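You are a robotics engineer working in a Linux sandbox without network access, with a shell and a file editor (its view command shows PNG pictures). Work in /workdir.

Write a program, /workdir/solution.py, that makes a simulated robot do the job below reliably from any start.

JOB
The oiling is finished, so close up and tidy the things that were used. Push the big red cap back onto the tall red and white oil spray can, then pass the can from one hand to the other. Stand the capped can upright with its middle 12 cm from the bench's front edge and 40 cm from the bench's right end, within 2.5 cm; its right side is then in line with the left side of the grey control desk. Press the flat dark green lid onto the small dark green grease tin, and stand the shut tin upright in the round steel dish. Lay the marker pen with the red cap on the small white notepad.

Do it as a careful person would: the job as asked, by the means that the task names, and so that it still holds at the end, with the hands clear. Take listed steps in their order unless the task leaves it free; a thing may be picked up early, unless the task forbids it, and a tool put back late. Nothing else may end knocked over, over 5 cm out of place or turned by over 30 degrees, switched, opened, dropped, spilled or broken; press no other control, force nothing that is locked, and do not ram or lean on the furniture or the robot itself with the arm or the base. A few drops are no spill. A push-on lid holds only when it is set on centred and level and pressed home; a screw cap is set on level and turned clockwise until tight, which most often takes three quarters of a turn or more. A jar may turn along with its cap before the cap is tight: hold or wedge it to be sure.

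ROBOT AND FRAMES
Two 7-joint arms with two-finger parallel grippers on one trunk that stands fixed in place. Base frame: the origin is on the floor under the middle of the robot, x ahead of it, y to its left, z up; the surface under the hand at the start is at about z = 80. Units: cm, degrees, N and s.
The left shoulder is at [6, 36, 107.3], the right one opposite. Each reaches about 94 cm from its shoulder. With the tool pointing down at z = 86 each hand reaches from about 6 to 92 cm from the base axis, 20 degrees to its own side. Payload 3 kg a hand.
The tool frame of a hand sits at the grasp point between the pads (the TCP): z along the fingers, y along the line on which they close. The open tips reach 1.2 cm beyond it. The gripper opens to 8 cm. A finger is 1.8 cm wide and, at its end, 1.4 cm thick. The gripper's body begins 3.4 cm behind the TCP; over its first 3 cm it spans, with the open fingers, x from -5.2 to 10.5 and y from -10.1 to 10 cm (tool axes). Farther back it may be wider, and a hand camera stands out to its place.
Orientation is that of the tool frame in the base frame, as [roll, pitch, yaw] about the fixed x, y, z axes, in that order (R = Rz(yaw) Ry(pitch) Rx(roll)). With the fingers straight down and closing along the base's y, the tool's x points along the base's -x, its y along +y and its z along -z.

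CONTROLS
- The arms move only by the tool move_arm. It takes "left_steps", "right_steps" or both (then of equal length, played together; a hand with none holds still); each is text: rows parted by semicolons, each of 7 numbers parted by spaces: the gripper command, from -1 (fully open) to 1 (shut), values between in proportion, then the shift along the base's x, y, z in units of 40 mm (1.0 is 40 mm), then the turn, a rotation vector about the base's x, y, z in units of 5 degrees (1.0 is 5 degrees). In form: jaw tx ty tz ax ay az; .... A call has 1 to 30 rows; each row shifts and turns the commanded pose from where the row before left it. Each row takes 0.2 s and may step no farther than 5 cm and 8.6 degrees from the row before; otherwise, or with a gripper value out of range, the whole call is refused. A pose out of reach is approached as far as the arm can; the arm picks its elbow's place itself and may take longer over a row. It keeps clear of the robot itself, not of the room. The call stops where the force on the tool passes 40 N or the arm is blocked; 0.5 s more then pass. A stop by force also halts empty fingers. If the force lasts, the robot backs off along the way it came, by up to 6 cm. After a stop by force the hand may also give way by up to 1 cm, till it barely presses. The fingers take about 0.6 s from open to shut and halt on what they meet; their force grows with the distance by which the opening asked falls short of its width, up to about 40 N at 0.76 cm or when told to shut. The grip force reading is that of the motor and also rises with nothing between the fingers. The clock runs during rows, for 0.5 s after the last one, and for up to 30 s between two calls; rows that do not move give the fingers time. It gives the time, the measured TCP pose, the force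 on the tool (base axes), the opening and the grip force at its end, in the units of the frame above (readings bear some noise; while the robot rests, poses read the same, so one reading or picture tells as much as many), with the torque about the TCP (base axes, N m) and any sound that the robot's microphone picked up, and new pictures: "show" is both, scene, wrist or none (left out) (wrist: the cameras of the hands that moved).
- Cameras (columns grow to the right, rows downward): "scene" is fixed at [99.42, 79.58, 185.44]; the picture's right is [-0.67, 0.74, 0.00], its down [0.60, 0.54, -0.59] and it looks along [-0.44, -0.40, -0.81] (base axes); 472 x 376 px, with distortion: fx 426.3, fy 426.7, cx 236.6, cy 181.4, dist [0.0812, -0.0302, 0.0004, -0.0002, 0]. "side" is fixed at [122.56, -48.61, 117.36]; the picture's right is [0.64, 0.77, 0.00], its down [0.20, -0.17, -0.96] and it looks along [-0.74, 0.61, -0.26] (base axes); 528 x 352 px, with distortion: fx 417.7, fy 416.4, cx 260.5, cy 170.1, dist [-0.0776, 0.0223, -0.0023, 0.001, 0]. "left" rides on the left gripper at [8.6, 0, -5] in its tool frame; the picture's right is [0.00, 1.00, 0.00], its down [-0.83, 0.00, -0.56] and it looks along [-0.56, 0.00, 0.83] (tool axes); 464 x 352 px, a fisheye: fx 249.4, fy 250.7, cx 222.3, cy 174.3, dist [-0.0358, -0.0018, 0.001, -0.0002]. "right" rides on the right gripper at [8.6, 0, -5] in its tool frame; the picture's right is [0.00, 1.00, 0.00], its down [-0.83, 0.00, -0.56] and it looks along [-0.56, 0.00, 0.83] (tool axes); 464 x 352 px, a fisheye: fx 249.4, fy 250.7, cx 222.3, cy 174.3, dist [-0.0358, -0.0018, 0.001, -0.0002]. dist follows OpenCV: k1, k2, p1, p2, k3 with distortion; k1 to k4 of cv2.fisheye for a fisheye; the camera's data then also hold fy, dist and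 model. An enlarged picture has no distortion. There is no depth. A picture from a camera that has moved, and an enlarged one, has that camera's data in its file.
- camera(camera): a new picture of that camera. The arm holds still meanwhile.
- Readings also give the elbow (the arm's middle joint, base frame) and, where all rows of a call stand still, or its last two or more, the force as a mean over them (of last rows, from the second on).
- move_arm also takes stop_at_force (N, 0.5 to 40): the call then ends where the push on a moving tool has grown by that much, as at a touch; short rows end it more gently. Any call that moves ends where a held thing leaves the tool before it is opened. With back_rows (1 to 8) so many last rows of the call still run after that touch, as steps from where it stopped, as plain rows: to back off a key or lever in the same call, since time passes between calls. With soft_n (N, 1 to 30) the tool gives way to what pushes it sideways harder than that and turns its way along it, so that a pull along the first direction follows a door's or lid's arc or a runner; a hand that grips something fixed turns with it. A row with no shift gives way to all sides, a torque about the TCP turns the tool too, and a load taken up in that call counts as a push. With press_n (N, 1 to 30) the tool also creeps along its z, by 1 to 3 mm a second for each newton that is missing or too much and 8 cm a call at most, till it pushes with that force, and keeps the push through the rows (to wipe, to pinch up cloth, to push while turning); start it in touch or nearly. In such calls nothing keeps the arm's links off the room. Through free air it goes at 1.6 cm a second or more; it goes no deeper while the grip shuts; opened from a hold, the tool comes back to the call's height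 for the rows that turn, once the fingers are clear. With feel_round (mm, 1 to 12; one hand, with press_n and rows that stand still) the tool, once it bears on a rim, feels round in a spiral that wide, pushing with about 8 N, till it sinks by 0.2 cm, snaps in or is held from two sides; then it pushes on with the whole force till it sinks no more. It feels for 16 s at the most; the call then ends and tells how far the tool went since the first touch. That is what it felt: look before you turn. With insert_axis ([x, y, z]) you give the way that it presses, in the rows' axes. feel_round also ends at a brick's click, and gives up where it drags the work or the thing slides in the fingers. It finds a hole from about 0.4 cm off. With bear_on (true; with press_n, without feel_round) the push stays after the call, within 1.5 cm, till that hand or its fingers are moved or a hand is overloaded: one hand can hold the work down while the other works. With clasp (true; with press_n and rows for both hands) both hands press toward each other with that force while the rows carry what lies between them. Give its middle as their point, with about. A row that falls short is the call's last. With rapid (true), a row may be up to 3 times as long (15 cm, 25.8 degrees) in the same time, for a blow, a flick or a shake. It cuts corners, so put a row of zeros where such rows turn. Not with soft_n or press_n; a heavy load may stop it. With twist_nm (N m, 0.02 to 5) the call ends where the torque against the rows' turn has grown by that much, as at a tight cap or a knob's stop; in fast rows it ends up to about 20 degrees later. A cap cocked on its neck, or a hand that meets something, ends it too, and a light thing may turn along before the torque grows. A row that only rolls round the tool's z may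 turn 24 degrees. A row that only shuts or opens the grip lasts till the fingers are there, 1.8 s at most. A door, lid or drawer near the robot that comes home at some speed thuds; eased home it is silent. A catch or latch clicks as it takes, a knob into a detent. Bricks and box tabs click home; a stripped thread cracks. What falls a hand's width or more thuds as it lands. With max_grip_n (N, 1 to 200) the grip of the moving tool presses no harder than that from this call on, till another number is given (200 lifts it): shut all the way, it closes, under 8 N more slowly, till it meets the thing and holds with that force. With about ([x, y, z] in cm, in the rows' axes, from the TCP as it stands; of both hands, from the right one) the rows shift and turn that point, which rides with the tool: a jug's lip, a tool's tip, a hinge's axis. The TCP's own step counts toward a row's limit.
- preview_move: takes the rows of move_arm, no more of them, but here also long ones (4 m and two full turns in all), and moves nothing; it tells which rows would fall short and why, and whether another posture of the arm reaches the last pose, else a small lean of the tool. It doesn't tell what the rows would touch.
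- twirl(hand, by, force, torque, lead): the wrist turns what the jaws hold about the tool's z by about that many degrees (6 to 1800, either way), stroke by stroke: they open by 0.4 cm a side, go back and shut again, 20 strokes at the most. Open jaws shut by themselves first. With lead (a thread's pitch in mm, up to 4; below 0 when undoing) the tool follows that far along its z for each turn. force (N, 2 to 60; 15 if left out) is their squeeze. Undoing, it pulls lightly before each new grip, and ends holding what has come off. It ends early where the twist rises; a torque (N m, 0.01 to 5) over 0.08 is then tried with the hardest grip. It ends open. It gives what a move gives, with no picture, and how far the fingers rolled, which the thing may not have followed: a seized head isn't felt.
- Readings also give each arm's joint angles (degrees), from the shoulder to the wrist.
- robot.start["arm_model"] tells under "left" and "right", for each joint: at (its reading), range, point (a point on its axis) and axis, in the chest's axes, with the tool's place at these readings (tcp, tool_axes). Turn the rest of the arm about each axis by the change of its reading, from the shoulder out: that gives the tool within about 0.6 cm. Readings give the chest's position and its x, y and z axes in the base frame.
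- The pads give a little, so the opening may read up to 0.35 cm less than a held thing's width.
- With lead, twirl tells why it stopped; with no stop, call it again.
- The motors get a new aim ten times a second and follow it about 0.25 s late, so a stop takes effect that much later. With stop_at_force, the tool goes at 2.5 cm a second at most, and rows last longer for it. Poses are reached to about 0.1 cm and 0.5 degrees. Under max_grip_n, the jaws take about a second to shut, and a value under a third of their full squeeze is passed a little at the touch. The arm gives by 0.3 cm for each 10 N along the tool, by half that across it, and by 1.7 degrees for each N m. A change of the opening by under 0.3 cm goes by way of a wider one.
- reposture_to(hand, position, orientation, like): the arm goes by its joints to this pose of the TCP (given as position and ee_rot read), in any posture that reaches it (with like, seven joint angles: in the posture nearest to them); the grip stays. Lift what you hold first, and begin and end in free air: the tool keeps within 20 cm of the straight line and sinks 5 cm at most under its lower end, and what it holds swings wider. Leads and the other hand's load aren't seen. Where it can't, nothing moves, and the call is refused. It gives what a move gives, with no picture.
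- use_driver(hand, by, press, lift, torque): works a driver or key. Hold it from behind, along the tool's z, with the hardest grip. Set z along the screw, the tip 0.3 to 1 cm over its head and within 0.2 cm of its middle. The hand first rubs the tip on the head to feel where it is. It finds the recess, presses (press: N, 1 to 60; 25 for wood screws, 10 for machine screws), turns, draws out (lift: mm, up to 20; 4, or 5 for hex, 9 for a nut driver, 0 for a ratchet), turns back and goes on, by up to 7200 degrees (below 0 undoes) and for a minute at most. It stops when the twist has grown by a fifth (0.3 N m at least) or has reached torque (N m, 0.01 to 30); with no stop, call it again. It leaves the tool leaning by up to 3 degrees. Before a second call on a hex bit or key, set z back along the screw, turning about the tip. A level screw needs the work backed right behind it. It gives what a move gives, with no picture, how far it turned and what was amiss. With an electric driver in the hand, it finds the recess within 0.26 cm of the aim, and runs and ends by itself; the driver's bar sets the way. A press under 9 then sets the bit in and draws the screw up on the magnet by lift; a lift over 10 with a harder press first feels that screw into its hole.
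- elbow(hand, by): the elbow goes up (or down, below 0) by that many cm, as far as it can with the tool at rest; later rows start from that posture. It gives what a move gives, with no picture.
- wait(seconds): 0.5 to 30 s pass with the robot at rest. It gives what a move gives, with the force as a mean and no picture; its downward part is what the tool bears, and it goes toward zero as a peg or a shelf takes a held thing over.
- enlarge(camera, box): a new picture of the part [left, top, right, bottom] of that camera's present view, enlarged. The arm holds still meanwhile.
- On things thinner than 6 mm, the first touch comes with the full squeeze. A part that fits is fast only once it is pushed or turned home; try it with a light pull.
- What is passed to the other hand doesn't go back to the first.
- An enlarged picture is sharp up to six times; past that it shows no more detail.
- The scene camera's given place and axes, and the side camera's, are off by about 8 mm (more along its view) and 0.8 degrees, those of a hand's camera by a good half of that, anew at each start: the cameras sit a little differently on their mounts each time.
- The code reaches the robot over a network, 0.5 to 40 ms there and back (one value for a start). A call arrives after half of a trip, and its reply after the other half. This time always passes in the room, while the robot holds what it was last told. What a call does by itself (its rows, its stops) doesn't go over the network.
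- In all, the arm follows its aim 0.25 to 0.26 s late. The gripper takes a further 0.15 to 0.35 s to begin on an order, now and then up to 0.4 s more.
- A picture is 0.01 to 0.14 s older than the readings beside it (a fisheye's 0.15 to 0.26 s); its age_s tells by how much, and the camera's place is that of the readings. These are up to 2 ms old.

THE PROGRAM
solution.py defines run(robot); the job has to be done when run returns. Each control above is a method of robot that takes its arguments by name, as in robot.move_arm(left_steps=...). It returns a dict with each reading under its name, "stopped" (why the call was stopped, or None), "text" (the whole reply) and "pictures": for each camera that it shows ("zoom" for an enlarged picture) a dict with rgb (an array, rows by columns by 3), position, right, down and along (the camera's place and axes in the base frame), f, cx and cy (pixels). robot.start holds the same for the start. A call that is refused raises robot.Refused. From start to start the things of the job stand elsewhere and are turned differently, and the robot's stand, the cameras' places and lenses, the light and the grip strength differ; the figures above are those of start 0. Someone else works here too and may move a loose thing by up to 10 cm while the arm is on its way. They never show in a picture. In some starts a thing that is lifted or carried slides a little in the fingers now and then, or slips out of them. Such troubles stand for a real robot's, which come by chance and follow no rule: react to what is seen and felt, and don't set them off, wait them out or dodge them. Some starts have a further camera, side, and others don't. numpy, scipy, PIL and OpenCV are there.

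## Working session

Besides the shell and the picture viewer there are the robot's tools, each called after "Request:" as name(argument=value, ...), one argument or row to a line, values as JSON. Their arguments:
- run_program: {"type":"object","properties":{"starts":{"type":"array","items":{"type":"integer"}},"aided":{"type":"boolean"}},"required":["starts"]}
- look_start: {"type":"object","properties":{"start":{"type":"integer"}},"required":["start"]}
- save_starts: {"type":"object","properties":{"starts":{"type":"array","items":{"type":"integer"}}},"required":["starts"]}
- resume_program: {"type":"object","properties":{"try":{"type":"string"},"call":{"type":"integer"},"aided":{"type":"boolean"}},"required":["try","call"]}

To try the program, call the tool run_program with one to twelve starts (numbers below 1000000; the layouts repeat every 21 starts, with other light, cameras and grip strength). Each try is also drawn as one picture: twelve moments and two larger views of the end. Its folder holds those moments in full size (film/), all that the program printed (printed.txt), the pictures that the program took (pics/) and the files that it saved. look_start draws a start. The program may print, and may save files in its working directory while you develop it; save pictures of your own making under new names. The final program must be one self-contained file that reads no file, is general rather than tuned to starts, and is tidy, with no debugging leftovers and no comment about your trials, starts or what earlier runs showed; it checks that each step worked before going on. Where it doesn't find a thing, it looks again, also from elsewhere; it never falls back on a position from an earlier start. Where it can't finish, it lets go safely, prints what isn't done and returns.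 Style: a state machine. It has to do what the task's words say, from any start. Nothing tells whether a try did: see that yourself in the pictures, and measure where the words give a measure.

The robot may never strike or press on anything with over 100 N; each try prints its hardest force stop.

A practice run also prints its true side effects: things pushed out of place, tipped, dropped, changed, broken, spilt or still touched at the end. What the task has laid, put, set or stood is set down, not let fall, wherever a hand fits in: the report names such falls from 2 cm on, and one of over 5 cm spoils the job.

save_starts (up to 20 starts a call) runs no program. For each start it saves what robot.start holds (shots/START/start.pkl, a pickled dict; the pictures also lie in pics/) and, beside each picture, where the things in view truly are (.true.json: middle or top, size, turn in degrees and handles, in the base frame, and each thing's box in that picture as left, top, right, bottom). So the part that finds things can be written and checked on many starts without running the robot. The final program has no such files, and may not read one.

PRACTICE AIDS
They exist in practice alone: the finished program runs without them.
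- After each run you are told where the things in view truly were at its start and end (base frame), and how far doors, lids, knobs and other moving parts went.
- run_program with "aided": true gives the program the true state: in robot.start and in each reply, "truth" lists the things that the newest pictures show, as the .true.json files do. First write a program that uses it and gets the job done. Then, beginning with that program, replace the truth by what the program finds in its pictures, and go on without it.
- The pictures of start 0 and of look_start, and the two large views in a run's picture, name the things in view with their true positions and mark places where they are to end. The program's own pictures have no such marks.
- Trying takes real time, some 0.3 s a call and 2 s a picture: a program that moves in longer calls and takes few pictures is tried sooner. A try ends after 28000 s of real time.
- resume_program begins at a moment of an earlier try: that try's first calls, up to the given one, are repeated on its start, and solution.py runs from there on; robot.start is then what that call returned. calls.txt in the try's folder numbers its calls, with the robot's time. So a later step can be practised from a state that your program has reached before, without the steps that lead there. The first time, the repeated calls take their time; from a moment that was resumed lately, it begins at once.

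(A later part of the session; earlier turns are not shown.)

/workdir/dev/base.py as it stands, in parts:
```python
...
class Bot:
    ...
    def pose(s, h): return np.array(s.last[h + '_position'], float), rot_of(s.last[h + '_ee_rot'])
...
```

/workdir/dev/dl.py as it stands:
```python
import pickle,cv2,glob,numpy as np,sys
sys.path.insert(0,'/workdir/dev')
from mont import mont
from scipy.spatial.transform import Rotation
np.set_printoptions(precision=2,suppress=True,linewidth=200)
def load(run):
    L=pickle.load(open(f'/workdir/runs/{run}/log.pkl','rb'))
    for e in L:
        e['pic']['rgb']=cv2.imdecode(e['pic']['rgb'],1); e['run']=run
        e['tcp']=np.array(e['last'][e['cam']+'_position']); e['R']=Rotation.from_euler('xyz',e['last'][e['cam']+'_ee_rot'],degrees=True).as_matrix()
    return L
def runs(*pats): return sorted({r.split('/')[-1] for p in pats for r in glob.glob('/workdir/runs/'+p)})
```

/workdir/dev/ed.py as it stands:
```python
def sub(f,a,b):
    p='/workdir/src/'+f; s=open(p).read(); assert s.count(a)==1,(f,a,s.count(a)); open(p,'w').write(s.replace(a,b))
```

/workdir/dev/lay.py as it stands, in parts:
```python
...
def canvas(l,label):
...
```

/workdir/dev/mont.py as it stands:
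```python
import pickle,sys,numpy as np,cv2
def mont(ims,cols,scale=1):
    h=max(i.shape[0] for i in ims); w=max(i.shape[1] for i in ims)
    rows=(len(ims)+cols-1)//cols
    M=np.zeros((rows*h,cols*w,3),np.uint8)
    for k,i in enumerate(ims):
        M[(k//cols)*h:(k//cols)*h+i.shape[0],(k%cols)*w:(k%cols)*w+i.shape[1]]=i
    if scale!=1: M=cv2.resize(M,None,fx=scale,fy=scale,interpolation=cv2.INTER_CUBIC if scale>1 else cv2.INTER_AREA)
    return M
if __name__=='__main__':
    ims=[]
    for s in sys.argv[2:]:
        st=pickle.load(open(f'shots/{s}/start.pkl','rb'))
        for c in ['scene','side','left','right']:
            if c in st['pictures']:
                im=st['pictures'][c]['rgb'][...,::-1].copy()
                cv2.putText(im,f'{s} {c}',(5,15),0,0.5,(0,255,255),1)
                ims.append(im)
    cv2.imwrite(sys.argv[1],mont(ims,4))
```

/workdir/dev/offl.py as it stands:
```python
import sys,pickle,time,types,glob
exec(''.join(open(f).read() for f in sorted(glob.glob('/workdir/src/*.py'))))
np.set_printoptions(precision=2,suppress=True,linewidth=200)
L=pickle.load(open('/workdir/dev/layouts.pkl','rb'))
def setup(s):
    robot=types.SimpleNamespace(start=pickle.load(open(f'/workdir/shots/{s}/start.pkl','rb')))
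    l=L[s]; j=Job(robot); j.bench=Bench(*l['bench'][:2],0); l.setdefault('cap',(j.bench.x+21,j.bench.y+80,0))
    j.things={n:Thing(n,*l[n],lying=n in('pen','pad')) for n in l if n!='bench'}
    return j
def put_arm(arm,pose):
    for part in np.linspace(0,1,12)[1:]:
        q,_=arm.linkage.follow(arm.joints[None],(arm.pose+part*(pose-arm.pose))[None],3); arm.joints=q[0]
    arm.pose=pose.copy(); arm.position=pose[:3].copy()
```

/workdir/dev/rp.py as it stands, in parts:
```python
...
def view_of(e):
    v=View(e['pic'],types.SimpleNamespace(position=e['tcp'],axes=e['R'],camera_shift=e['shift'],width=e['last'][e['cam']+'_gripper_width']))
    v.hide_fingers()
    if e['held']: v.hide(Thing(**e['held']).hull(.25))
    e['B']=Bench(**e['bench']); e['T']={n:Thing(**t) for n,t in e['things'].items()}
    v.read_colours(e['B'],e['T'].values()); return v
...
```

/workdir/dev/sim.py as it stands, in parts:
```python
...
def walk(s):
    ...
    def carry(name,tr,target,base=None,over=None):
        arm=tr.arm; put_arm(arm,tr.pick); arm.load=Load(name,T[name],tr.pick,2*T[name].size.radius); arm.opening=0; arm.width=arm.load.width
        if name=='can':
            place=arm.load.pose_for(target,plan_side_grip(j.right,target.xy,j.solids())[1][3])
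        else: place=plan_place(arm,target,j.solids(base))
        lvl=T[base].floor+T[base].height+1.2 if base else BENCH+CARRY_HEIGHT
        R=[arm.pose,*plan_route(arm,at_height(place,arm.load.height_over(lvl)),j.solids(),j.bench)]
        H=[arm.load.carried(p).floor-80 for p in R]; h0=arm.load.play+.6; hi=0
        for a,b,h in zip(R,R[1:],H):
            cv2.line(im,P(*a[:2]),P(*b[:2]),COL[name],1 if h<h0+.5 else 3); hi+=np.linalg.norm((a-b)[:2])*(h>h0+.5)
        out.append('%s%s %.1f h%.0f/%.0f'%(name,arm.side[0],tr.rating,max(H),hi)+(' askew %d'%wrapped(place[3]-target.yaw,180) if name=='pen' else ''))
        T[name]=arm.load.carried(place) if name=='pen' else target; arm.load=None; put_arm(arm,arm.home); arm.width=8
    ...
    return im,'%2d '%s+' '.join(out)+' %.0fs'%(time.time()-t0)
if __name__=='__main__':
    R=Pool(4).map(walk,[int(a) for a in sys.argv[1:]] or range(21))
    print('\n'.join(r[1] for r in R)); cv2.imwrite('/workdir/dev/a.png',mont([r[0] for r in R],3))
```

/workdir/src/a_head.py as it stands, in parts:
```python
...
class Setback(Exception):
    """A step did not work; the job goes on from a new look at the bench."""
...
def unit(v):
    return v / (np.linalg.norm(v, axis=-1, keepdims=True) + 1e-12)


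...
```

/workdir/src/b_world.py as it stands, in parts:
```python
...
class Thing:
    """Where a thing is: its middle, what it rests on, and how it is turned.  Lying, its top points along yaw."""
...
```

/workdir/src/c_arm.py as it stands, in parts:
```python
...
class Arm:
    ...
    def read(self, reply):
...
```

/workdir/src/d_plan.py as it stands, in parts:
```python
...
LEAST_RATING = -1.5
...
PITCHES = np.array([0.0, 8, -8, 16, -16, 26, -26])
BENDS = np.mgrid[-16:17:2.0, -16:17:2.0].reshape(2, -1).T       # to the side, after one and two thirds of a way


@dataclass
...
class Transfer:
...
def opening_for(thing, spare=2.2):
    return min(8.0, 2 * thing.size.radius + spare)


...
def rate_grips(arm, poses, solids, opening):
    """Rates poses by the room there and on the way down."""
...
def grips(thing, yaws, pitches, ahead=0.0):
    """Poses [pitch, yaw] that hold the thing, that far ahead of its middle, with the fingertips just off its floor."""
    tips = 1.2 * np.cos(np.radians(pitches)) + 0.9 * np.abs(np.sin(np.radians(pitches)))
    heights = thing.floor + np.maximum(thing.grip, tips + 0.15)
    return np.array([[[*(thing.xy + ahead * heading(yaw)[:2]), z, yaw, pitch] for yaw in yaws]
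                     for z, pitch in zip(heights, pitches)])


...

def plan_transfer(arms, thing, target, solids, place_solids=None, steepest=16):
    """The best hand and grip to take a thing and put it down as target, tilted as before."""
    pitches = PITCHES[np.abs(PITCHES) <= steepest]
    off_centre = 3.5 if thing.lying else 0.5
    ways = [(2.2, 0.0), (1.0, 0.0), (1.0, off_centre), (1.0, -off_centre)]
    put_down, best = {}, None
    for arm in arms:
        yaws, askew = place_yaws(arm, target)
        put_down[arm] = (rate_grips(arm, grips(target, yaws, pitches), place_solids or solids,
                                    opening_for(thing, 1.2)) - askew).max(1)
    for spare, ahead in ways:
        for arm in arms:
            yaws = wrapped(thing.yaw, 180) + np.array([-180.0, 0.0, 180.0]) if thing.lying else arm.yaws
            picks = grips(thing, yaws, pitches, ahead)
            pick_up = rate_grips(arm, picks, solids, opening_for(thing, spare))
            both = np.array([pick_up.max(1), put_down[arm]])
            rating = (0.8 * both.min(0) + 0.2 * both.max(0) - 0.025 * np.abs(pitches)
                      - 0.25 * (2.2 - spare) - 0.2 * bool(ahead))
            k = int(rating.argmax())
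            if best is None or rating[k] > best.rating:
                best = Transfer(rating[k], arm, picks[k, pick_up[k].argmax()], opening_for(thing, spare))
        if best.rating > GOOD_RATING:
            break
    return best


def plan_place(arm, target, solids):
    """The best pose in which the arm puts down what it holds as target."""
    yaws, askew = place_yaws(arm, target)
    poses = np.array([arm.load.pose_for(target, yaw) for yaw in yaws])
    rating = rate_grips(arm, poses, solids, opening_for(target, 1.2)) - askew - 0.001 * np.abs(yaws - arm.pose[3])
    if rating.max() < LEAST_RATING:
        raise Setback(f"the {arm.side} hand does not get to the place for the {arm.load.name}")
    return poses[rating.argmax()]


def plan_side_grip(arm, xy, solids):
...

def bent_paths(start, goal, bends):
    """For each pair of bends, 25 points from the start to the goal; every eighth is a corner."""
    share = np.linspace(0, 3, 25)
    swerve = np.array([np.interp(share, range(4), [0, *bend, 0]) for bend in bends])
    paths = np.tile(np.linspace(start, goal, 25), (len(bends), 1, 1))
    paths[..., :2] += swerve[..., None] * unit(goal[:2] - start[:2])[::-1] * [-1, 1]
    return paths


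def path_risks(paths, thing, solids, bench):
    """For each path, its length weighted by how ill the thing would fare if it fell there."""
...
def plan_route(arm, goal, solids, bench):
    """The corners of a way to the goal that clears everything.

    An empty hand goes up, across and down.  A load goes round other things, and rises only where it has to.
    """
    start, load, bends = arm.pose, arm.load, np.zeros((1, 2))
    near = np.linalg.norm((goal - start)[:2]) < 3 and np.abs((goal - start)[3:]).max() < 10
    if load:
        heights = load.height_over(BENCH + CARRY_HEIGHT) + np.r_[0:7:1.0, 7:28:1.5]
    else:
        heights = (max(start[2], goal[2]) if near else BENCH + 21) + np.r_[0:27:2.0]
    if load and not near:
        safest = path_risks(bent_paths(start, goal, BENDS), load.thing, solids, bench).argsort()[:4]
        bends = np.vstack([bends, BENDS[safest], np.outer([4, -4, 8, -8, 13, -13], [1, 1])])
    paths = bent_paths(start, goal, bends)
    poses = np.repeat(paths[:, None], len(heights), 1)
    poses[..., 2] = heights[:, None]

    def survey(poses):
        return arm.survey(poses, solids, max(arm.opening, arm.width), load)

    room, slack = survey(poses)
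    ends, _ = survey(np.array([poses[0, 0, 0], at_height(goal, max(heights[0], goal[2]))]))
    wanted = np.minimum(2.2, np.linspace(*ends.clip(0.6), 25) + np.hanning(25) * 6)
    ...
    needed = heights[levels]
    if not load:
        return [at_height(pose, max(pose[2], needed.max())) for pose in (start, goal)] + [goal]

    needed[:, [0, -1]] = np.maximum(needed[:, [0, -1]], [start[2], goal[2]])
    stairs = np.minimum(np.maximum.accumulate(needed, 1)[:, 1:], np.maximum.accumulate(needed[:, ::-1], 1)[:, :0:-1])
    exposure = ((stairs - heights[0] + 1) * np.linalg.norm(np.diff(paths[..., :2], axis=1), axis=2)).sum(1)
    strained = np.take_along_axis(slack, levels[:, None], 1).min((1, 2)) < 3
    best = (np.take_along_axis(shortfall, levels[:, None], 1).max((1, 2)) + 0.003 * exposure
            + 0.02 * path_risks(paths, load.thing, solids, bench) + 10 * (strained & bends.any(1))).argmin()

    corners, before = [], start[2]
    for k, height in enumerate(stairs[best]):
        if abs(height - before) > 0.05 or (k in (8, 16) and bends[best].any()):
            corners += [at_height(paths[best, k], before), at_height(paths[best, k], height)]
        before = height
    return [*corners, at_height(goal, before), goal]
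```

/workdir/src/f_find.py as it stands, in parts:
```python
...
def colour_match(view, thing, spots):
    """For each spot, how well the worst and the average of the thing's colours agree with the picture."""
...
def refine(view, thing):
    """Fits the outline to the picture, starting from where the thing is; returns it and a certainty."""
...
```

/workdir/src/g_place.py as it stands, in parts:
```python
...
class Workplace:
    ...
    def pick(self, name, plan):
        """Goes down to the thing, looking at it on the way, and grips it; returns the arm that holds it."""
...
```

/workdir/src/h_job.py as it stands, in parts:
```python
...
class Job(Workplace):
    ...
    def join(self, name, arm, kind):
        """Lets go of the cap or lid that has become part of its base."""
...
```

View /workdir/dev/b.png

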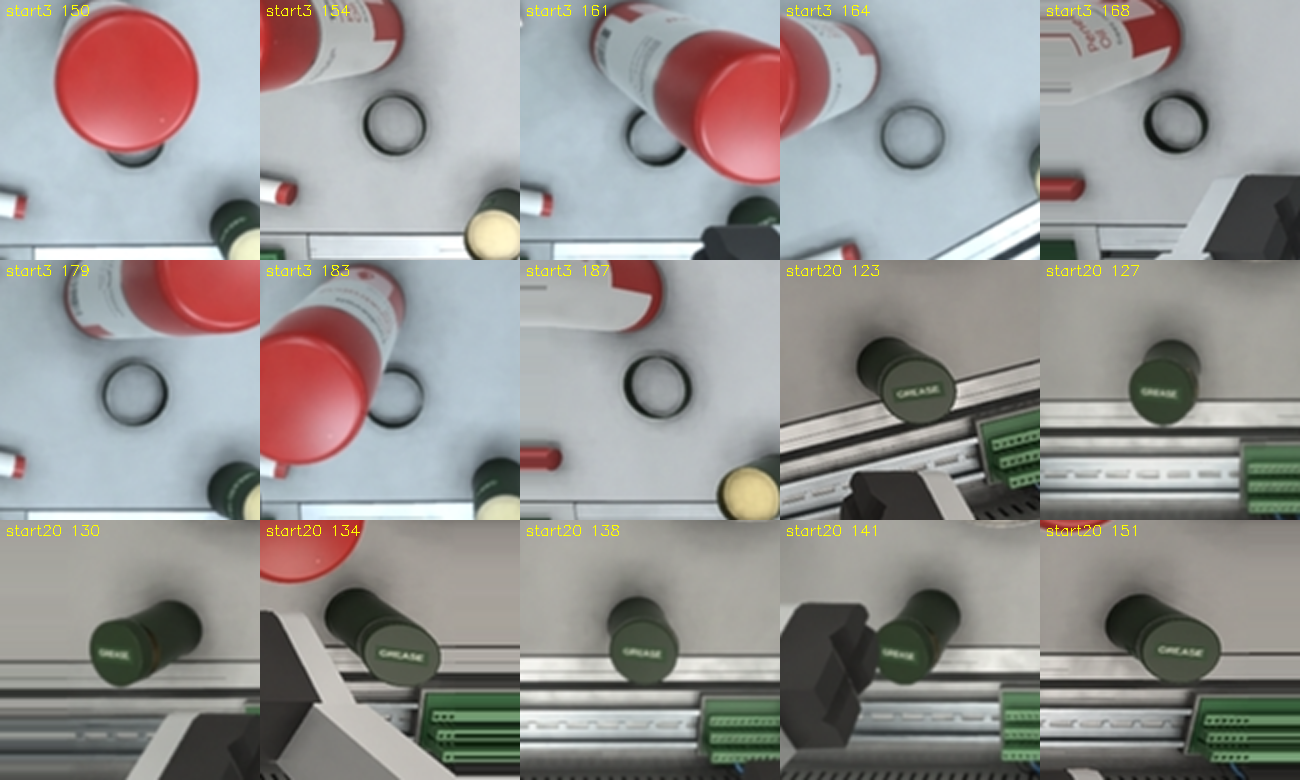

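```bash
cd /workdir; (time python3 dev/sim.py) > /tmp/sim_before.txt 2>&1; cat /tmp/sim_before.txt; nproc
```

```text
multiprocessing.pool.RemoteTraceback: 
"""
Traceback (most recent call last):
  File "/workdir/dev/sim.py", line 29, in walk
    carry('lid',j.plan('lid'),j.target('lid'),'tin'); del T['lid']; j.loose.remove('lid'); T['tin']=replace(T['tin'],kind='shut tin')
    ~~~~~^^^^^^^^^^^^^^^^^^^^^^^^^^^^^^^^^^^^^^^^^^^
  File "/workdir/dev/sim.py", line 13, in carry
    else: place=plan_place(arm,target,j.solids(base))
                ~~~~~~~~~~^^^^^^^^^^^^^^^^^^^^^^^^^^^
  File "<string>", line 575, in plan_place
Setback: the right hand does not get to the place for the lid
"""

The above exception was the direct cause of the following exception:

Traceback (most recent call last):
  File "/workdir/dev/sim.py", line 33, in <module>
    R=Pool(4).map(walk,[int(a) for a in sys.argv[1:]] or range(21))
Setback: the right hand does not get to the place for the lid

real	3m19.528s
user	5m49.493s
sys	0m22.763s
2
```

```bash
cd /workdir; python3 - <<'E'
exec(open('/workdir/dev/ed.py').read())
sub('d_plan.py','''BENDS = np.mgrid[-16:17:2.0, -16:17:2.0].reshape(2, -1).T       # to the side, after one and two thirds of a way
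''','''BENDS = np.mgrid[-16:17:2.0, -16:17:2.0].reshape(2, -1).T       # to the side, after one and two thirds of a way
TURN_SHARES = ((1 / 3, 2 / 3), (0.0, 0.2), (0.8, 1.0))          # of the hand's turn, by then: evenly, late, early
''')
sub('d_plan.py','''def plan_transfer(arms,''','''def swing_cost(turn, pitch):
    """What a turn of the hand loses; a tilted one that turns far swings its wrist out of reach."""
    return 0.001 * np.abs(turn) + 0.0007 * np.abs(pitch) * np.clip(np.abs(turn) - 120, 0, None)


def plan_transfer(arms,''')
sub('d_plan.py','''        put_down[arm] = (rate_grips(arm, grips(target, yaws, pitches), place_solids or solids,
                                    opening_for(thing, 1.2)) - askew).max(1)
''','''        places = grips(target, yaws, pitches)
        put_down[arm] = yaws, rate_grips(arm, places, place_solids or solids, opening_for(thing, 1.2)) - askew
''')
sub('d_plan.py','''            pick_up = rate_grips(arm, picks, solids, opening_for(thing, spare))
            both = np.array([pick_up.max(1), put_down[arm]])
            rating = (0.8 * both.min(0) + 0.2 * both.max(0) - 0.025 * np.abs(pitches)
                      - 0.25 * (2.2 - spare) - 0.2 * bool(ahead))
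            k = int(rating.argmax())
            if best is None or rating[k] > best.rating:
                best = Transfer(rating[k], arm, picks[k, pick_up[k].argmax()], opening_for(thing, spare))
''','''            end_yaws, ends = put_down[arm]
            onward = (ends[:, None] - swing_cost(end_yaws - yaws[:, None], pitches[:, None, None])).max(2)
            both = np.array([rate_grips(arm, picks, solids, opening_for(thing, spare)), onward])
            rating = (0.8 * both.min(0) + 0.2 * both.max(0) - 0.025 * np.abs(picks[..., 4])
                      - 0.25 * (2.2 - spare) - 0.2 * bool(ahead))
            if best is None or rating.max() > best.rating:
                best = Transfer(rating.max(), arm, picks.reshape(-1, 5)[rating.argmax()], opening_for(thing, spare))
''')
sub('d_plan.py','''    rating = rate_grips(arm, poses, solids, opening_for(target, 1.2)) - askew - 0.001 * np.abs(yaws - arm.pose[3])
    if rating.max() < LEAST_RATING:
        raise Setback(f"the {arm.side} hand does not get to the place for the {arm.load.name}")
    return poses[rating.argmax()]
''','''    rating = rate_grips(arm, poses, solids, opening_for(target, 1.2)) - askew
    if rating.max() < LEAST_RATING:
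        arm.missed_aims.append(arm.load.pose)
        raise Setback(f"the {arm.side} hand does not get to the place for the {arm.load.name}")
    return poses[(rating - swing_cost(yaws - arm.pose[3], arm.pose[4])).argmax()]
''')
sub('d_plan.py','''def bent_paths(start, goal, bends):
    """For each pair of bends, 25 points from the start to the goal; every eighth is a corner."""
    share = np.linspace(0, 3, 25)
    swerve = np.array([np.interp(share, range(4), [0, *bend, 0]) for bend in bends])
    paths = np.tile(np.linspace(start, goal, 25), (len(bends), 1, 1))
    paths[..., :2] += swerve[..., None] * unit(goal[:2] - start[:2])[::-1] * [-1, 1]
    return paths
''','''def along_way(values):
    """The values at 25 points of a way, from those at its four corners."""
    return np.interp(np.linspace(0, 3, 25), range(4), values)


def bent_paths(start, goal, bends, turn_shares=TURN_SHARES[0]):
    """For each pair of bends, 25 points or poses from the start to the goal; every eighth is a corner."""
    swerve = np.array([along_way([0, *bend, 0]) for bend in bends])
    paths = np.tile(np.linspace(start, goal, 25), (len(bends), 1, 1))
    paths[..., :2] += swerve[..., None] * unit(goal[:2] - start[:2])[::-1] * [-1, 1]
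    paths[..., 3:] = start[3:] + along_way([0, *turn_shares, 1])[:, None] * (goal - start)[3:]
    return paths
''')
sub('d_plan.py','''    start, load, bends = arm.pose, arm.load, np.zeros((1, 2))
''','''    start, load = arm.pose, arm.load
''')
sub('d_plan.py','''        bends = np.vstack([bends, BENDS[safest], np.outer([4, -4, 8, -8, 13, -13], [1, 1])])
    paths = bent_paths(start, goal, bends)
''','''        bends = np.vstack([[0, 0], BENDS[safest], np.outer([4, -4, 8, -8, 13, -13], [1, 1])])
        timings = TURN_SHARES if abs(goal[3] - start[3]) > 20 else TURN_SHARES[:1]
        paths = np.vstack([bent_paths(start, goal, bends, shares) for shares in timings])
    else:
        paths = np.linspace(start, goal, 25)[None]
''')
sub('d_plan.py','''    best = (np.take_along_axis(shortfall, levels[:, None], 1).max((1, 2)) + 0.003 * exposure
            + 0.02 * path_risks(paths, load.thing, solids, bench) + 10 * (strained & bends.any(1))).argmin()
''','''    roundabout = np.arange(len(paths)) > 0
    best = (np.take_along_axis(shortfall, levels[:, None], 1).max((1, 2)) + 0.003 * exposure + 0.005 * roundabout
            + 0.02 * path_risks(paths, load.thing, solids, bench) + 5 * strained * (1 + roundabout)).argmin()
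''')
sub('d_plan.py','''(k in (8, 16) and bends[best].any())''','''(k in (8, 16) and roundabout[best])''')
s=open('/workdir/dev/sim.py').read()
s=s.replace("if __name__=='__main__':\n    R=Pool(4).map(walk,","def safe(s):\n    try: return walk(s)\n    except Setback as e: return lay.canvas(L[s],str(s))[0],'%2d FAIL %s'%(s,e)\nif __name__=='__main__':\n    R=Pool(2).map(safe,")
s=s.replace("out.append('%s%s %.1f h%.0f/%.0f'%(name,arm.side[0],tr.rating,max(H),hi)","out.append('%s%s %.1f p%d t%d h%.0f/%.0f'%(name,arm.side[0],tr.rating,tr.pick[4],place[3]-tr.pick[3],max(H),hi)")
s=s.replace("range(21))","range(21),1)")
open('/workdir/dev/sim.py','w').write(s)
E
export OMP_NUM_THREADS=1 OPENBLAS_NUM_THREADS=1; (time python3 dev/sim.py) > /tmp/sim_after.txt 2>&1; cat /tmp/sim_after.txt
```

```text
 0 | capl 0.9 p-8 t15 h22/12 canl 1.5 p0 t-100 h10/9 lidr 0.6 p16 t-45 h13/13 tinr 1.5 p0 t0 h7/11 penr 1.1 p0 t-3 h6/8 askew 0 22s
 1 lidr 0.9 p-8 t-75 h4/5 | capl 0.9 p-8 t15 h22/12 canl 1.5 p0 t-60 h4/0 lidr 0.8 p-8 t45 h14/22 tinr 0.9 p-8 t-15 h7/12 penr 0.9 p-8 t-4 h4/8 askew 0 49s
 2 lidr 0.9 p-8 t-45 h3/10 | capl 1.5 p0 t0 h22/16 canl 1.5 p0 t-90 h10/9 lidr 1.3 p0 t0 h16/40 tinl 1.3 p0 t-45 h7/12 penr 1.0 p0 t-21 h4/8 askew 0 50s
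 3 | capl 0.9 p-8 t15 h22/12 canl 1.5 p0 t-60 h4/0 lidr 0.3 p16 t45 h13/16 tinl 1.5 p0 t0 h7/11 penr 0.9 p-16 t-51 h4/8 askew 0 26s
 4 | capl 0.9 p-8 t15 h22/12 canl 1.5 p0 t-60 h4/0 lidr 0.3 p16 t30 h7/7 tinl 1.3 p0 t-30 h7/13 penr 0.7 p0 t-124 h4/10 askew -15 39s
 5 | capl 0.6 p-8 t30 h22/10 canl 1.5 p0 t-70 h4/0 lidr 0.5 p16 t120 h17/10 tinl 1.3 p0 t0 h7/12 penr 0.7 p-8 t-62 h4/10 askew 30 39s
 6 | capl 1.0 p-8 t0 h22/12 canl 1.5 p0 t-60 h4/0 lidr 0.7 p16 t75 h11/15 tinl 1.5 p0 t-15 h7/12 penr 1.1 p0 t115 h4/7 askew 0 30s
 7 | capl 1.5 p0 t0 h22/15 canl 1.5 p0 t-60 h4/0 lidr 0.5 p16 t120 h16/11 tinl 1.4 p0 t0 h7/11 penr 1.0 p0 t-50 h4/11 askew 0 28s
 8 | capl 1.5 p0 t0 h22/15 canl 1.5 p0 t-70 h4/0 lidr 0.3 p16 t60 h7/10 tinr 1.5 p0 t15 h7/11 penr 1.1 p0 t35 h4/17 askew 0 29s
 9 | capl 1.1 p-8 t0 h22/12 canl 1.5 p0 t-60 h4/0 lidr 0.5 p16 t120 h17/12 tinl 1.4 p0 t0 h7/11 penr 1.1 p0 t-57 h5/10 askew 15 29s
10 lidr 0.6 p16 t75 h3/17 | capl 0.8 p0 t-15 h22/11 canl 1.5 p0 t-60 h10/12 lidr 1.2 p0 t0 h16/26 tinr 1.2 p0 t-30 h12/17 penr 0.9 p-8 t-75 h4/9 askew 0 52s
11 tinr 0.3 p26 t45 h6/12 | capl 0.9 p-8 t15 h22/12 canl 1.5 p0 t-60 h4/0 lidr 0.3 p16 t0 h7/28 tinr 1.5 p0 t0 h12/48 penr 1.1 p-8 t-55 h4/8 askew 0 64s
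12 lidr 1.1 p0 t-45 h4/11 | capl 1.5 p0 t0 h22/14 canl 1.5 p0 t-60 h4/0 lidr 0.6 p-16 t-30 h20/21 tinl 0.7 p-16 t0 h17/23 penr 0.7 p16 t-79 h4/12 askew 0 57s
13 | capl 1.5 p0 t-15 h22/15 canl 1.5 p0 t-60 h4/0 lidr 0.5 p16 t15 h13/18 tinl 0.9 p-8 t60 h7/11 penr 1.1 p0 t110 h4/18 askew 0 31s
14 lidr 0.9 p-8 t-75 h1/0 | capl 0.9 p-8 t15 h22/12 canl 1.5 p0 t-60 h4/0 lidr 0.7 p-8 t30 h7/34 tinl 0.8 p-8 t120 h7/12 penr 1.1 p0 t30 h4/11 askew 0 48s
15 | capl 1.4 p0 t0 h22/13 canl 1.5 p0 t-30 h10/14 lidr 0.5 p16 t150 h17/18 tinl 1.5 p0 t0 h7/11 penr 1.1 p0 t71 h4/11 askew 0 23s
16 lidr 1.4 p0 t30 h3/24 penr 0.0 p0 t0 h3/10 askew 0 | capl 1.1 p-8 t0 h22/11 canl 1.5 p0 t-100 h10/12 lidr 0.9 p-16 t-30 h19/47 tinl 1.5 p0 t0 h7/11 penr 1.3 p0 t97 h4/8 askew 0 61s
17 | capl 1.0 p-8 t0 h22/12 canl 1.5 p0 t-60 h4/0 lidr 0.5 p16 t120 h16/11 tinl 1.4 p0 t0 h7/12 penr 0.9 p-8 t-37 h4/8 askew 0 24s
18 lidl 1.1 p-8 t-105 h13/41 | capl 1.2 p-8 t0 h22/12 canl 1.5 p0 t-100 h4/0 lidl 1.4 p0 t75 h7/36 tinl 1.4 p0 t0 h7/11 penr 1.2 p0 t39 h4/8 askew 0 49s
19 | capl 0.7 p0 t15 h22/13 canl 1.5 p0 t-70 h4/0 lidr 0.5 p16 t120 h14/18 tinl 1.1 p-8 t45 h7/11 penr 1.0 p-8 t-35 h4/8 askew 0 28s
20 | capl 1.3 p0 t0 h22/13 canl 1.5 p0 t-60 h10/8 lidl 0.4 p16 t-45 h13/16 tinl 1.5 p0 t0 h7/11 penr 0.9 p-8 t-17 h4/8 askew 15 18s

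real	6m44.960s
user	10m8.584s
sys	2m41.745s
```

View /workdir/dev/a.png

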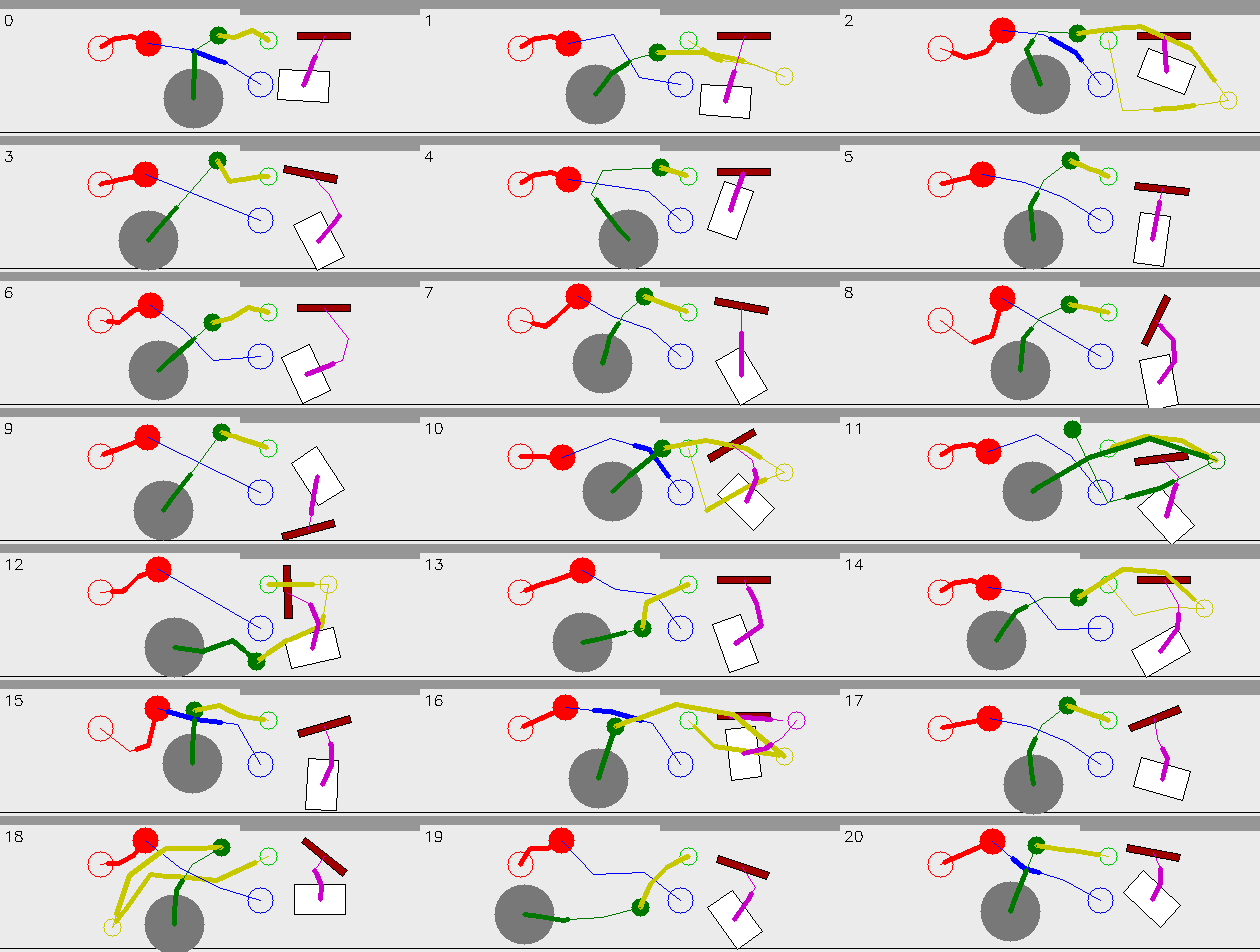

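```bash
cd /workdir; cat dev/rp.py; echo ----; cat dev/evround.py | head -40
```

```text
import sys,types,time; sys.path.insert(0,'/workdir/dev')
from dl import *
exec(''.join(open(f).read() for f in sorted(glob.glob('/workdir/src/*.py'))))
def view_of(e):
    v=View(e['pic'],types.SimpleNamespace(position=e['tcp'],axes=e['R'],camera_shift=e['shift'],width=e['last'][e['cam']+'_gripper_width']))
    v.hide_fingers()
    if e['held']: v.hide(Thing(**e['held']).hull(.25))
    e['B']=Bench(**e['bench']); e['T']={n:Thing(**t) for n,t in e['things'].items()}
    v.read_colours(e['B'],e['T'].values()); return v
def draw(v,ths,bright=1):
    im=np.clip(v.rgb[...,::-1]*bright,0,255).astype(np.uint8).copy(); im[v.open<.5]//=2
    for th in ths:
        P,T,W=outline(th,np.array([[th.x,th.y,th.yaw]]),v.eye)
        for p,w in zip(v.project(P[0]),W[0]):
            if w>0 and abs(p).max()<2000: cv2.circle(im,tuple(np.round(p).astype(int)),1,(0,255,255),-1)
    return im
if __name__=='__main__':
    ims=[]
    for a in sys.argv[1:]:
        run,n,name=a.split(':'); e=[e for e in load(run) if e['n']==int(n)][0]; v=view_of(e); t=e['truth'].get(name); th=e['T'].get(name) or Thing(name,*t['centre'][:2],t['yaw'],name in('pen','pad'))
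        F=sightings(v,th,e['B']); sp=np.array([[th.x,th.y,th.yaw]])
        print(a,[(f[0].xy,round(f[0].yaw),round(f[1],2)) for f in F],'known',th.xy,'colour',colour_match(v,th,sp),'edge',np.ravel(edge_match(v,th,sp,.8)),e['truth'].get(name,{}).get('centre'))
        ims.append(draw(v,[f[0] for f in F[:1]] or [th]))
    cv2.imwrite('/workdir/dev/a.png',mont(ims,min(3,len(ims))))
----
# replays every look_round of logged runs through recognise; prints attitudes and margins
import sys; sys.path.insert(0,'/workdir/dev')
from rp import *
from multiprocessing import Pool
def groups(L):
    G=[]; last=None
    for i,e in enumerate(L):
        if e['tag'].endswith('look_round'):
            if last!=i-1 or len(G[-1])==4: G.append([])
            G[-1].append(e); last=i
    return G
def one(run):
    out=[]
    for g in groups(load(run)):
        V=[view_of(e) for e in g]; e=g[0]; w=Job.__new__(Job); w.arms=[]; w.bench=e['B']; w.things=dict(e['T'])
        w.loose=[n for n in NAMES if n in w.things or len(w.things)<5]
        truth={}; [truth.update(x['truth']) for x in g]
        notes=[]; find=w.find
        def spy(views,exp):
            r=find(views,exp); notes.append((exp,r)); return r
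        w.find=spy; t0=time.time()
        if ALL:
            def ff(views,exp):
                r=w.find_fallen(views,exp)
                if exp.kind in('can','capped can','cap','tin','shut tin') and not r[0].toppled:
                    notes.append((None,(exp.kind,r[1],max(find(views,replace(r[0],**k))[1] for k in [dict(lying=True)]+[dict(upturned=True)]*(exp.kind=='cap')))))
                return r
        else: ff=w.find_fallen
        miss=w.recognise(V,list(w.loose),ff)
        s='%s:%d %.0fs miss %s'%(run,e['n'],time.time()-t0,miss)
        for n,t in w.things.items():
            if n in truth:
                d=t.gap(truth[n]['centre']); tilt=truth[n]['tilt']
                if d>1 or t.toppled or t.floor>83 or (tilt>20 and n not in('pen',)): s+='\n     %s d%.1f lying %d up %d floor %.1f yaw %.0f | true %s tilt %s yaw %s %s'%(n,d,t.lying,t.upturned,t.floor,t.yaw,truth[n]['centre'],tilt,truth[n]['yaw'],[(x.lying,x.upturned,round(x.floor),round(r[1],2)) for x,r in notes if x and x.kind==t.kind])
        s+=' '+' '.join('%s %.2f/%.2f'%r for x,r in notes if x is None)
        out.append(s)
    return out
ALL=sys.argv[1]=='all'
if __name__=='__main__':
    for o in Pool(4).imap(one,runs(*sys.argv[2:])): print('\n'.join(o),flush=True)
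```

```bash
cd /workdir; cat > /tmp/t.py <<'E'
import sys; sys.path.insert(0,'/workdir/dev')
from rp import *
np.set_printoptions(precision=2,suppress=True,linewidth=200)
for run,lo,hi in (('035_start20',113,163),('035_start20',15,35),('035_start7',15,35),('035_start7',106,125),('035_start7',176,196)):
  print(run,lo)
  for e in load(run):
    if lo<=e['n']<=hi and 'tin' in e['truth'] and e['tag'].endswith('look_round'):
        v=view_of(e); c=e['truth']['tin']['centre']; out=[]
        for fl in (4.35,4.85,5.2):
            th=Thing('lid',c[0],c[1],floor=80+fl); t,ce=refine(v,th)
            out.append('%s %.2f col %.2f/%.2f'%(t.xy-c[:2],ce,colour_match(v,t,np.array([[t.x,t.y,0]]))[0],colour_match(v,th,np.array([[th.x,th.y,0]]))[0]))
        t,ce=refine(v,Thing('tin',c[0],c[1])); t2,ce2=refine(v,Thing('shut tin',c[0],c[1]))
        print(' ',e['n'],' | '.join(out),'tin %.2f shut %.2f'%(ce,ce2),t2.xy-c[:2])
E
python3 /tmp/t.py; grep -n "seen" runs/035_start20/trace.txt | sed -n 14,22p | cut -c1-200
```

```text
035_start20 113
  120 [-1.25 -1.25] 0.00 col 0.60/0.60 | [-1.25 -1.25] 0.00 col 0.60/0.60 | [-1.25 -1.25] 0.00 col 0.60/0.60 tin 0.00 shut 0.00 [-1.25 -1.25]
  123 [0.37 0.35] 0.73 col 0.97/0.97 | [0.15 0.1 ] 0.71 col 0.97/0.97 | [-0.02 -0.05] 0.71 col 0.97/0.97 tin 0.09 shut 0.83 [-0.08  0.25]
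  127 [ 0.18 -0.45] 0.86 col 0.97/0.97 | [-0.02 -0.38] 0.83 col 0.97/0.96 | [-0.18 -0.33] 0.81 col 0.97/0.88 tin 0.10 shut 0.86 [ 0.05 -0.35]
  130 [ 0.15 -0.62] 0.74 col 0.97/0.96 | [-0.05 -0.23] 0.72 col 0.97/0.97 | [-0.17  0.05] 0.70 col 0.97/0.96 tin 0.10 shut 0.87 [ 0.08 -0.43]
  134 [0.23 0.87] 0.45 col 0.95/0.94 | [0.08 0.45] 0.45 col 0.95/0.94 | [-0.12  0.13] 0.45 col 0.95/0.93 tin 0.07 shut 0.52 [-0.17  0.47]
  138 [ 0.62 -0.32] 0.68 col 0.97/0.93 | [ 0.37 -0.43] 0.68 col 0.97/0.82 | [ 0.2  -0.47] 0.67 col 0.97/0.77 tin 0.09 shut 0.82 [ 0.1  -0.28]
  141 [ 0.32 -0.75] 0.53 col 0.96/0.94 | [ 0.03 -0.53] 0.51 col 0.96/0.94 | [-0.17 -0.45] 0.49 col 0.96/0.94 tin 0.10 shut 0.76 [ 0.13 -0.28]
  144 [-1.25 -1.25] 0.00 col 0.60/0.60 | [-1.25 -1.25] 0.00 col 0.60/0.60 | [-1.25 -1.25] 0.00 col 0.60/0.60 tin 0.00 shut 0.00 [-1.25 -1.25]
  148 [-1.25 -1.25] 0.00 col 0.60/0.60 | [-1.25 -1.25] 0.00 col 0.60/0.60 | [-1.25 -1.25] 0.00 col 0.60/0.60 tin 0.00 shut 0.00 [-1.25 -1.25]
  151 [0.18 0.67] 0.78 col 0.97/0.97 | [0.08 0.25] 0.75 col 0.97/0.97 | [-0.1  -0.03] 0.75 col 0.97/0.97 tin 0.09 shut 0.82 [-0.22  0.3 ]
  155 [ 0.45 -0.38] 0.60 col 0.97/0.88 | [ 0.1  -0.47] 0.57 col 0.97/0.78 | [-0.18 -0.5 ] 0.55 col 0.97/0.69 tin 0.09 shut 0.76 [ 0.2  -0.38]
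  158 [ 0.1 -0.5] 0.66 col 0.97/0.97 | [-0.03 -0.3 ] 0.65 col 0.97/0.97 | [-0.28 -0.1 ] 0.61 col 0.97/0.96 tin 0.11 shut 0.83 [ 0.03 -0.35]
  161 [-1.25 -1.25] 0.00 col 0.60/0.60 | [-1.25 -1.25] 0.00 col 0.60/0.60 | [-1.25 -1.25] 0.00 col 0.60/0.60 tin 0.14 shut 0.15 [ 0.   -0.28]
035_start20 15
  15 [-1.25 -1.25] 0.00 col 0.60/0.60 | [-1.25 -1.25] 0.00 col 0.60/0.60 | [-1.25 -1.25] 0.00 col 0.60/0.60 tin 0.00 shut 0.00 [-1.25 -1.25]
  19 [0.25 0.53] 0.07 col 0.11/0.27 | [0.03 0.32] 0.07 col 0.11/0.15 | [-0.02  0.05] 0.03 col 0.05/0.05 tin 0.84 shut 0.31 [-0.25  0.2 ]
  23 [ 0.33 -0.05] 0.14 col 0.19/0.29 | [0.12 0.03] 0.13 col 0.19/0.25 | [0.05 0.05] 0.09 col 0.14/0.15 tin 0.80 shut 0.31 [-0.1 -0.1]
  26 [-0.08 -0.03] 0.19 col 0.31/0.32 | [-0.25  0.35] 0.22 col 0.36/0.24 | [-0.42  0.65] 0.23 col 0.39/0.22 tin 0.90 shut 0.45 [-0.02 -0.07]
035_start7 15
  15 [0.35 0.83] 0.09 col 0.60/0.20 | [0.07 0.38] 0.08 col 0.60/0.60 | [-0.1   0.05] 0.08 col 0.60/0.60 tin 0.47 shut 0.17 [ 0.   -0.02]
  18 [-0.02 -0.13] 0.19 col 0.39/0.44 | [-0.3  -0.33] 0.21 col 0.45/0.21 | [-0.55 -0.38] 0.22 col 0.51/0.21 tin 0.74 shut 0.40 [-0.05 -0.1 ]
  22 [ 0.27 -0.17] 0.15 col 0.23/0.19 | [0.2  0.05] 0.09 col 0.15/0.25 | [0.05 0.1 ] 0.08 col 0.14/0.16 tin 0.71 shut 0.28 [ 0.1  -0.08]
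  25 [ 0.27 -1.02] 0.08 col 0.60/0.21 | [ 0.05 -0.6 ] 0.08 col 0.60/0.31 | [-0.05 -0.3 ] 0.07 col 0.60/0.60 tin 0.35 shut 0.20 [ 0.07 -0.3 ]
035_start7 106
  115 [0.28 0.9 ] 0.09 col 0.60/0.16 | [0.1  0.45] 0.09 col 0.60/0.41 | [-0.1   0.13] 0.09 col 0.60/0.60 tin 0.46 shut 0.16 [0.   0.05]
  118 [ 0.   -0.15] 0.21 col 0.43/0.44 | [-0.35 -0.3 ] 0.23 col 0.49/0.22 | [-0.53 -0.4 ] 0.24 col 0.55/0.20 tin 0.77 shut 0.41 [-0.03 -0.12]
  122 [ 0.38 -0.02] 0.11 col 0.19/0.28 | [0.18 0.08] 0.10 col 0.17/0.30 | [0.03 0.17] 0.09 col 0.17/0.15 tin 0.68 shut 0.31 [ 0.1  -0.02]
  125 [ 0.18 -1.02] 0.06 col 0.60/0.23 | [-0.08 -0.6 ] 0.06 col 0.60/0.60 | [-0.1 -0.4] 0.05 col 0.60/0.60 tin 0.34 shut 0.28 [ 0.07 -0.35]
035_start7 176
  183 [0.25 0.87] 0.07 col 0.60/0.21 | [0.   0.42] 0.07 col 0.60/0.60 | [-0.17  0.1 ] 0.07 col 0.60/0.60 tin 0.41 shut 0.16 [ 0.08 -0.05]
  186 [ 0.   -0.18] 0.22 col 0.42/0.44 | [-0.27 -0.33] 0.24 col 0.48/0.22 | [-0.48 -0.45] 0.25 col 0.54/0.19 tin 0.73 shut 0.39 [-0.03 -0.12]
  190 [ 0.35 -0.17] 0.15 col 0.24/0.28 | [0.2  0.08] 0.12 col 0.21/0.34 | [0.05 0.13] 0.11 col 0.20/0.21 tin 0.69 shut 0.31 [ 0.12 -0.05]
  193 [ 0.2  -0.95] 0.07 col 0.60/0.18 | [-0.   -0.55] 0.06 col 0.60/0.60 | [-0.18 -0.25] 0.06 col 0.60/0.60 tin 0.32 shut 0.29 [ 0.1  -0.37]
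194:177   seen dish [ 0.04 -0.01], pad [-0.24  0.24], can [ 0.04 -0.11], tin [ 0.31 -0.81] LYING 295, pen [-0.06  0.39], lid [ -2.59 -17.44] tilt 16 missing ['lid']
209:191   seen lid [ -2.59 -17.44] tilt 16 missing ['lid']
228:209   seen lid [ -2.59 -17.44] tilt 16 missing ['lid']
246:226   seen dish [ 0.06 -0.01], pad [-0.21  0.29], can [ 0.08 -0.07], tin [ 0.29 -0.81] LYING 295, pen [-0.11  0.09], lid [ -2.59 -17.44] tilt 16 missing ['lid']
263:242   seen lid [ -2.59 -17.44] tilt 16 missing ['lid']
281:259   seen lid [2.06 5.09] tilt 16 missing []
298:275   seen dish [ 0.06 -0.04], pad [-0.24  0.26], can [ 0.03 -0.15], tin [ 0.26 -0.86] LYING 294, pen [-0.06  0.39], lid [2.06 5.09] tilt 16 missing ['lid']
315:291   seen lid [2.86 5.06] tilt 16 missing []
322:297   seen tin [-2.61  1.79] LYING 411 missing []
```

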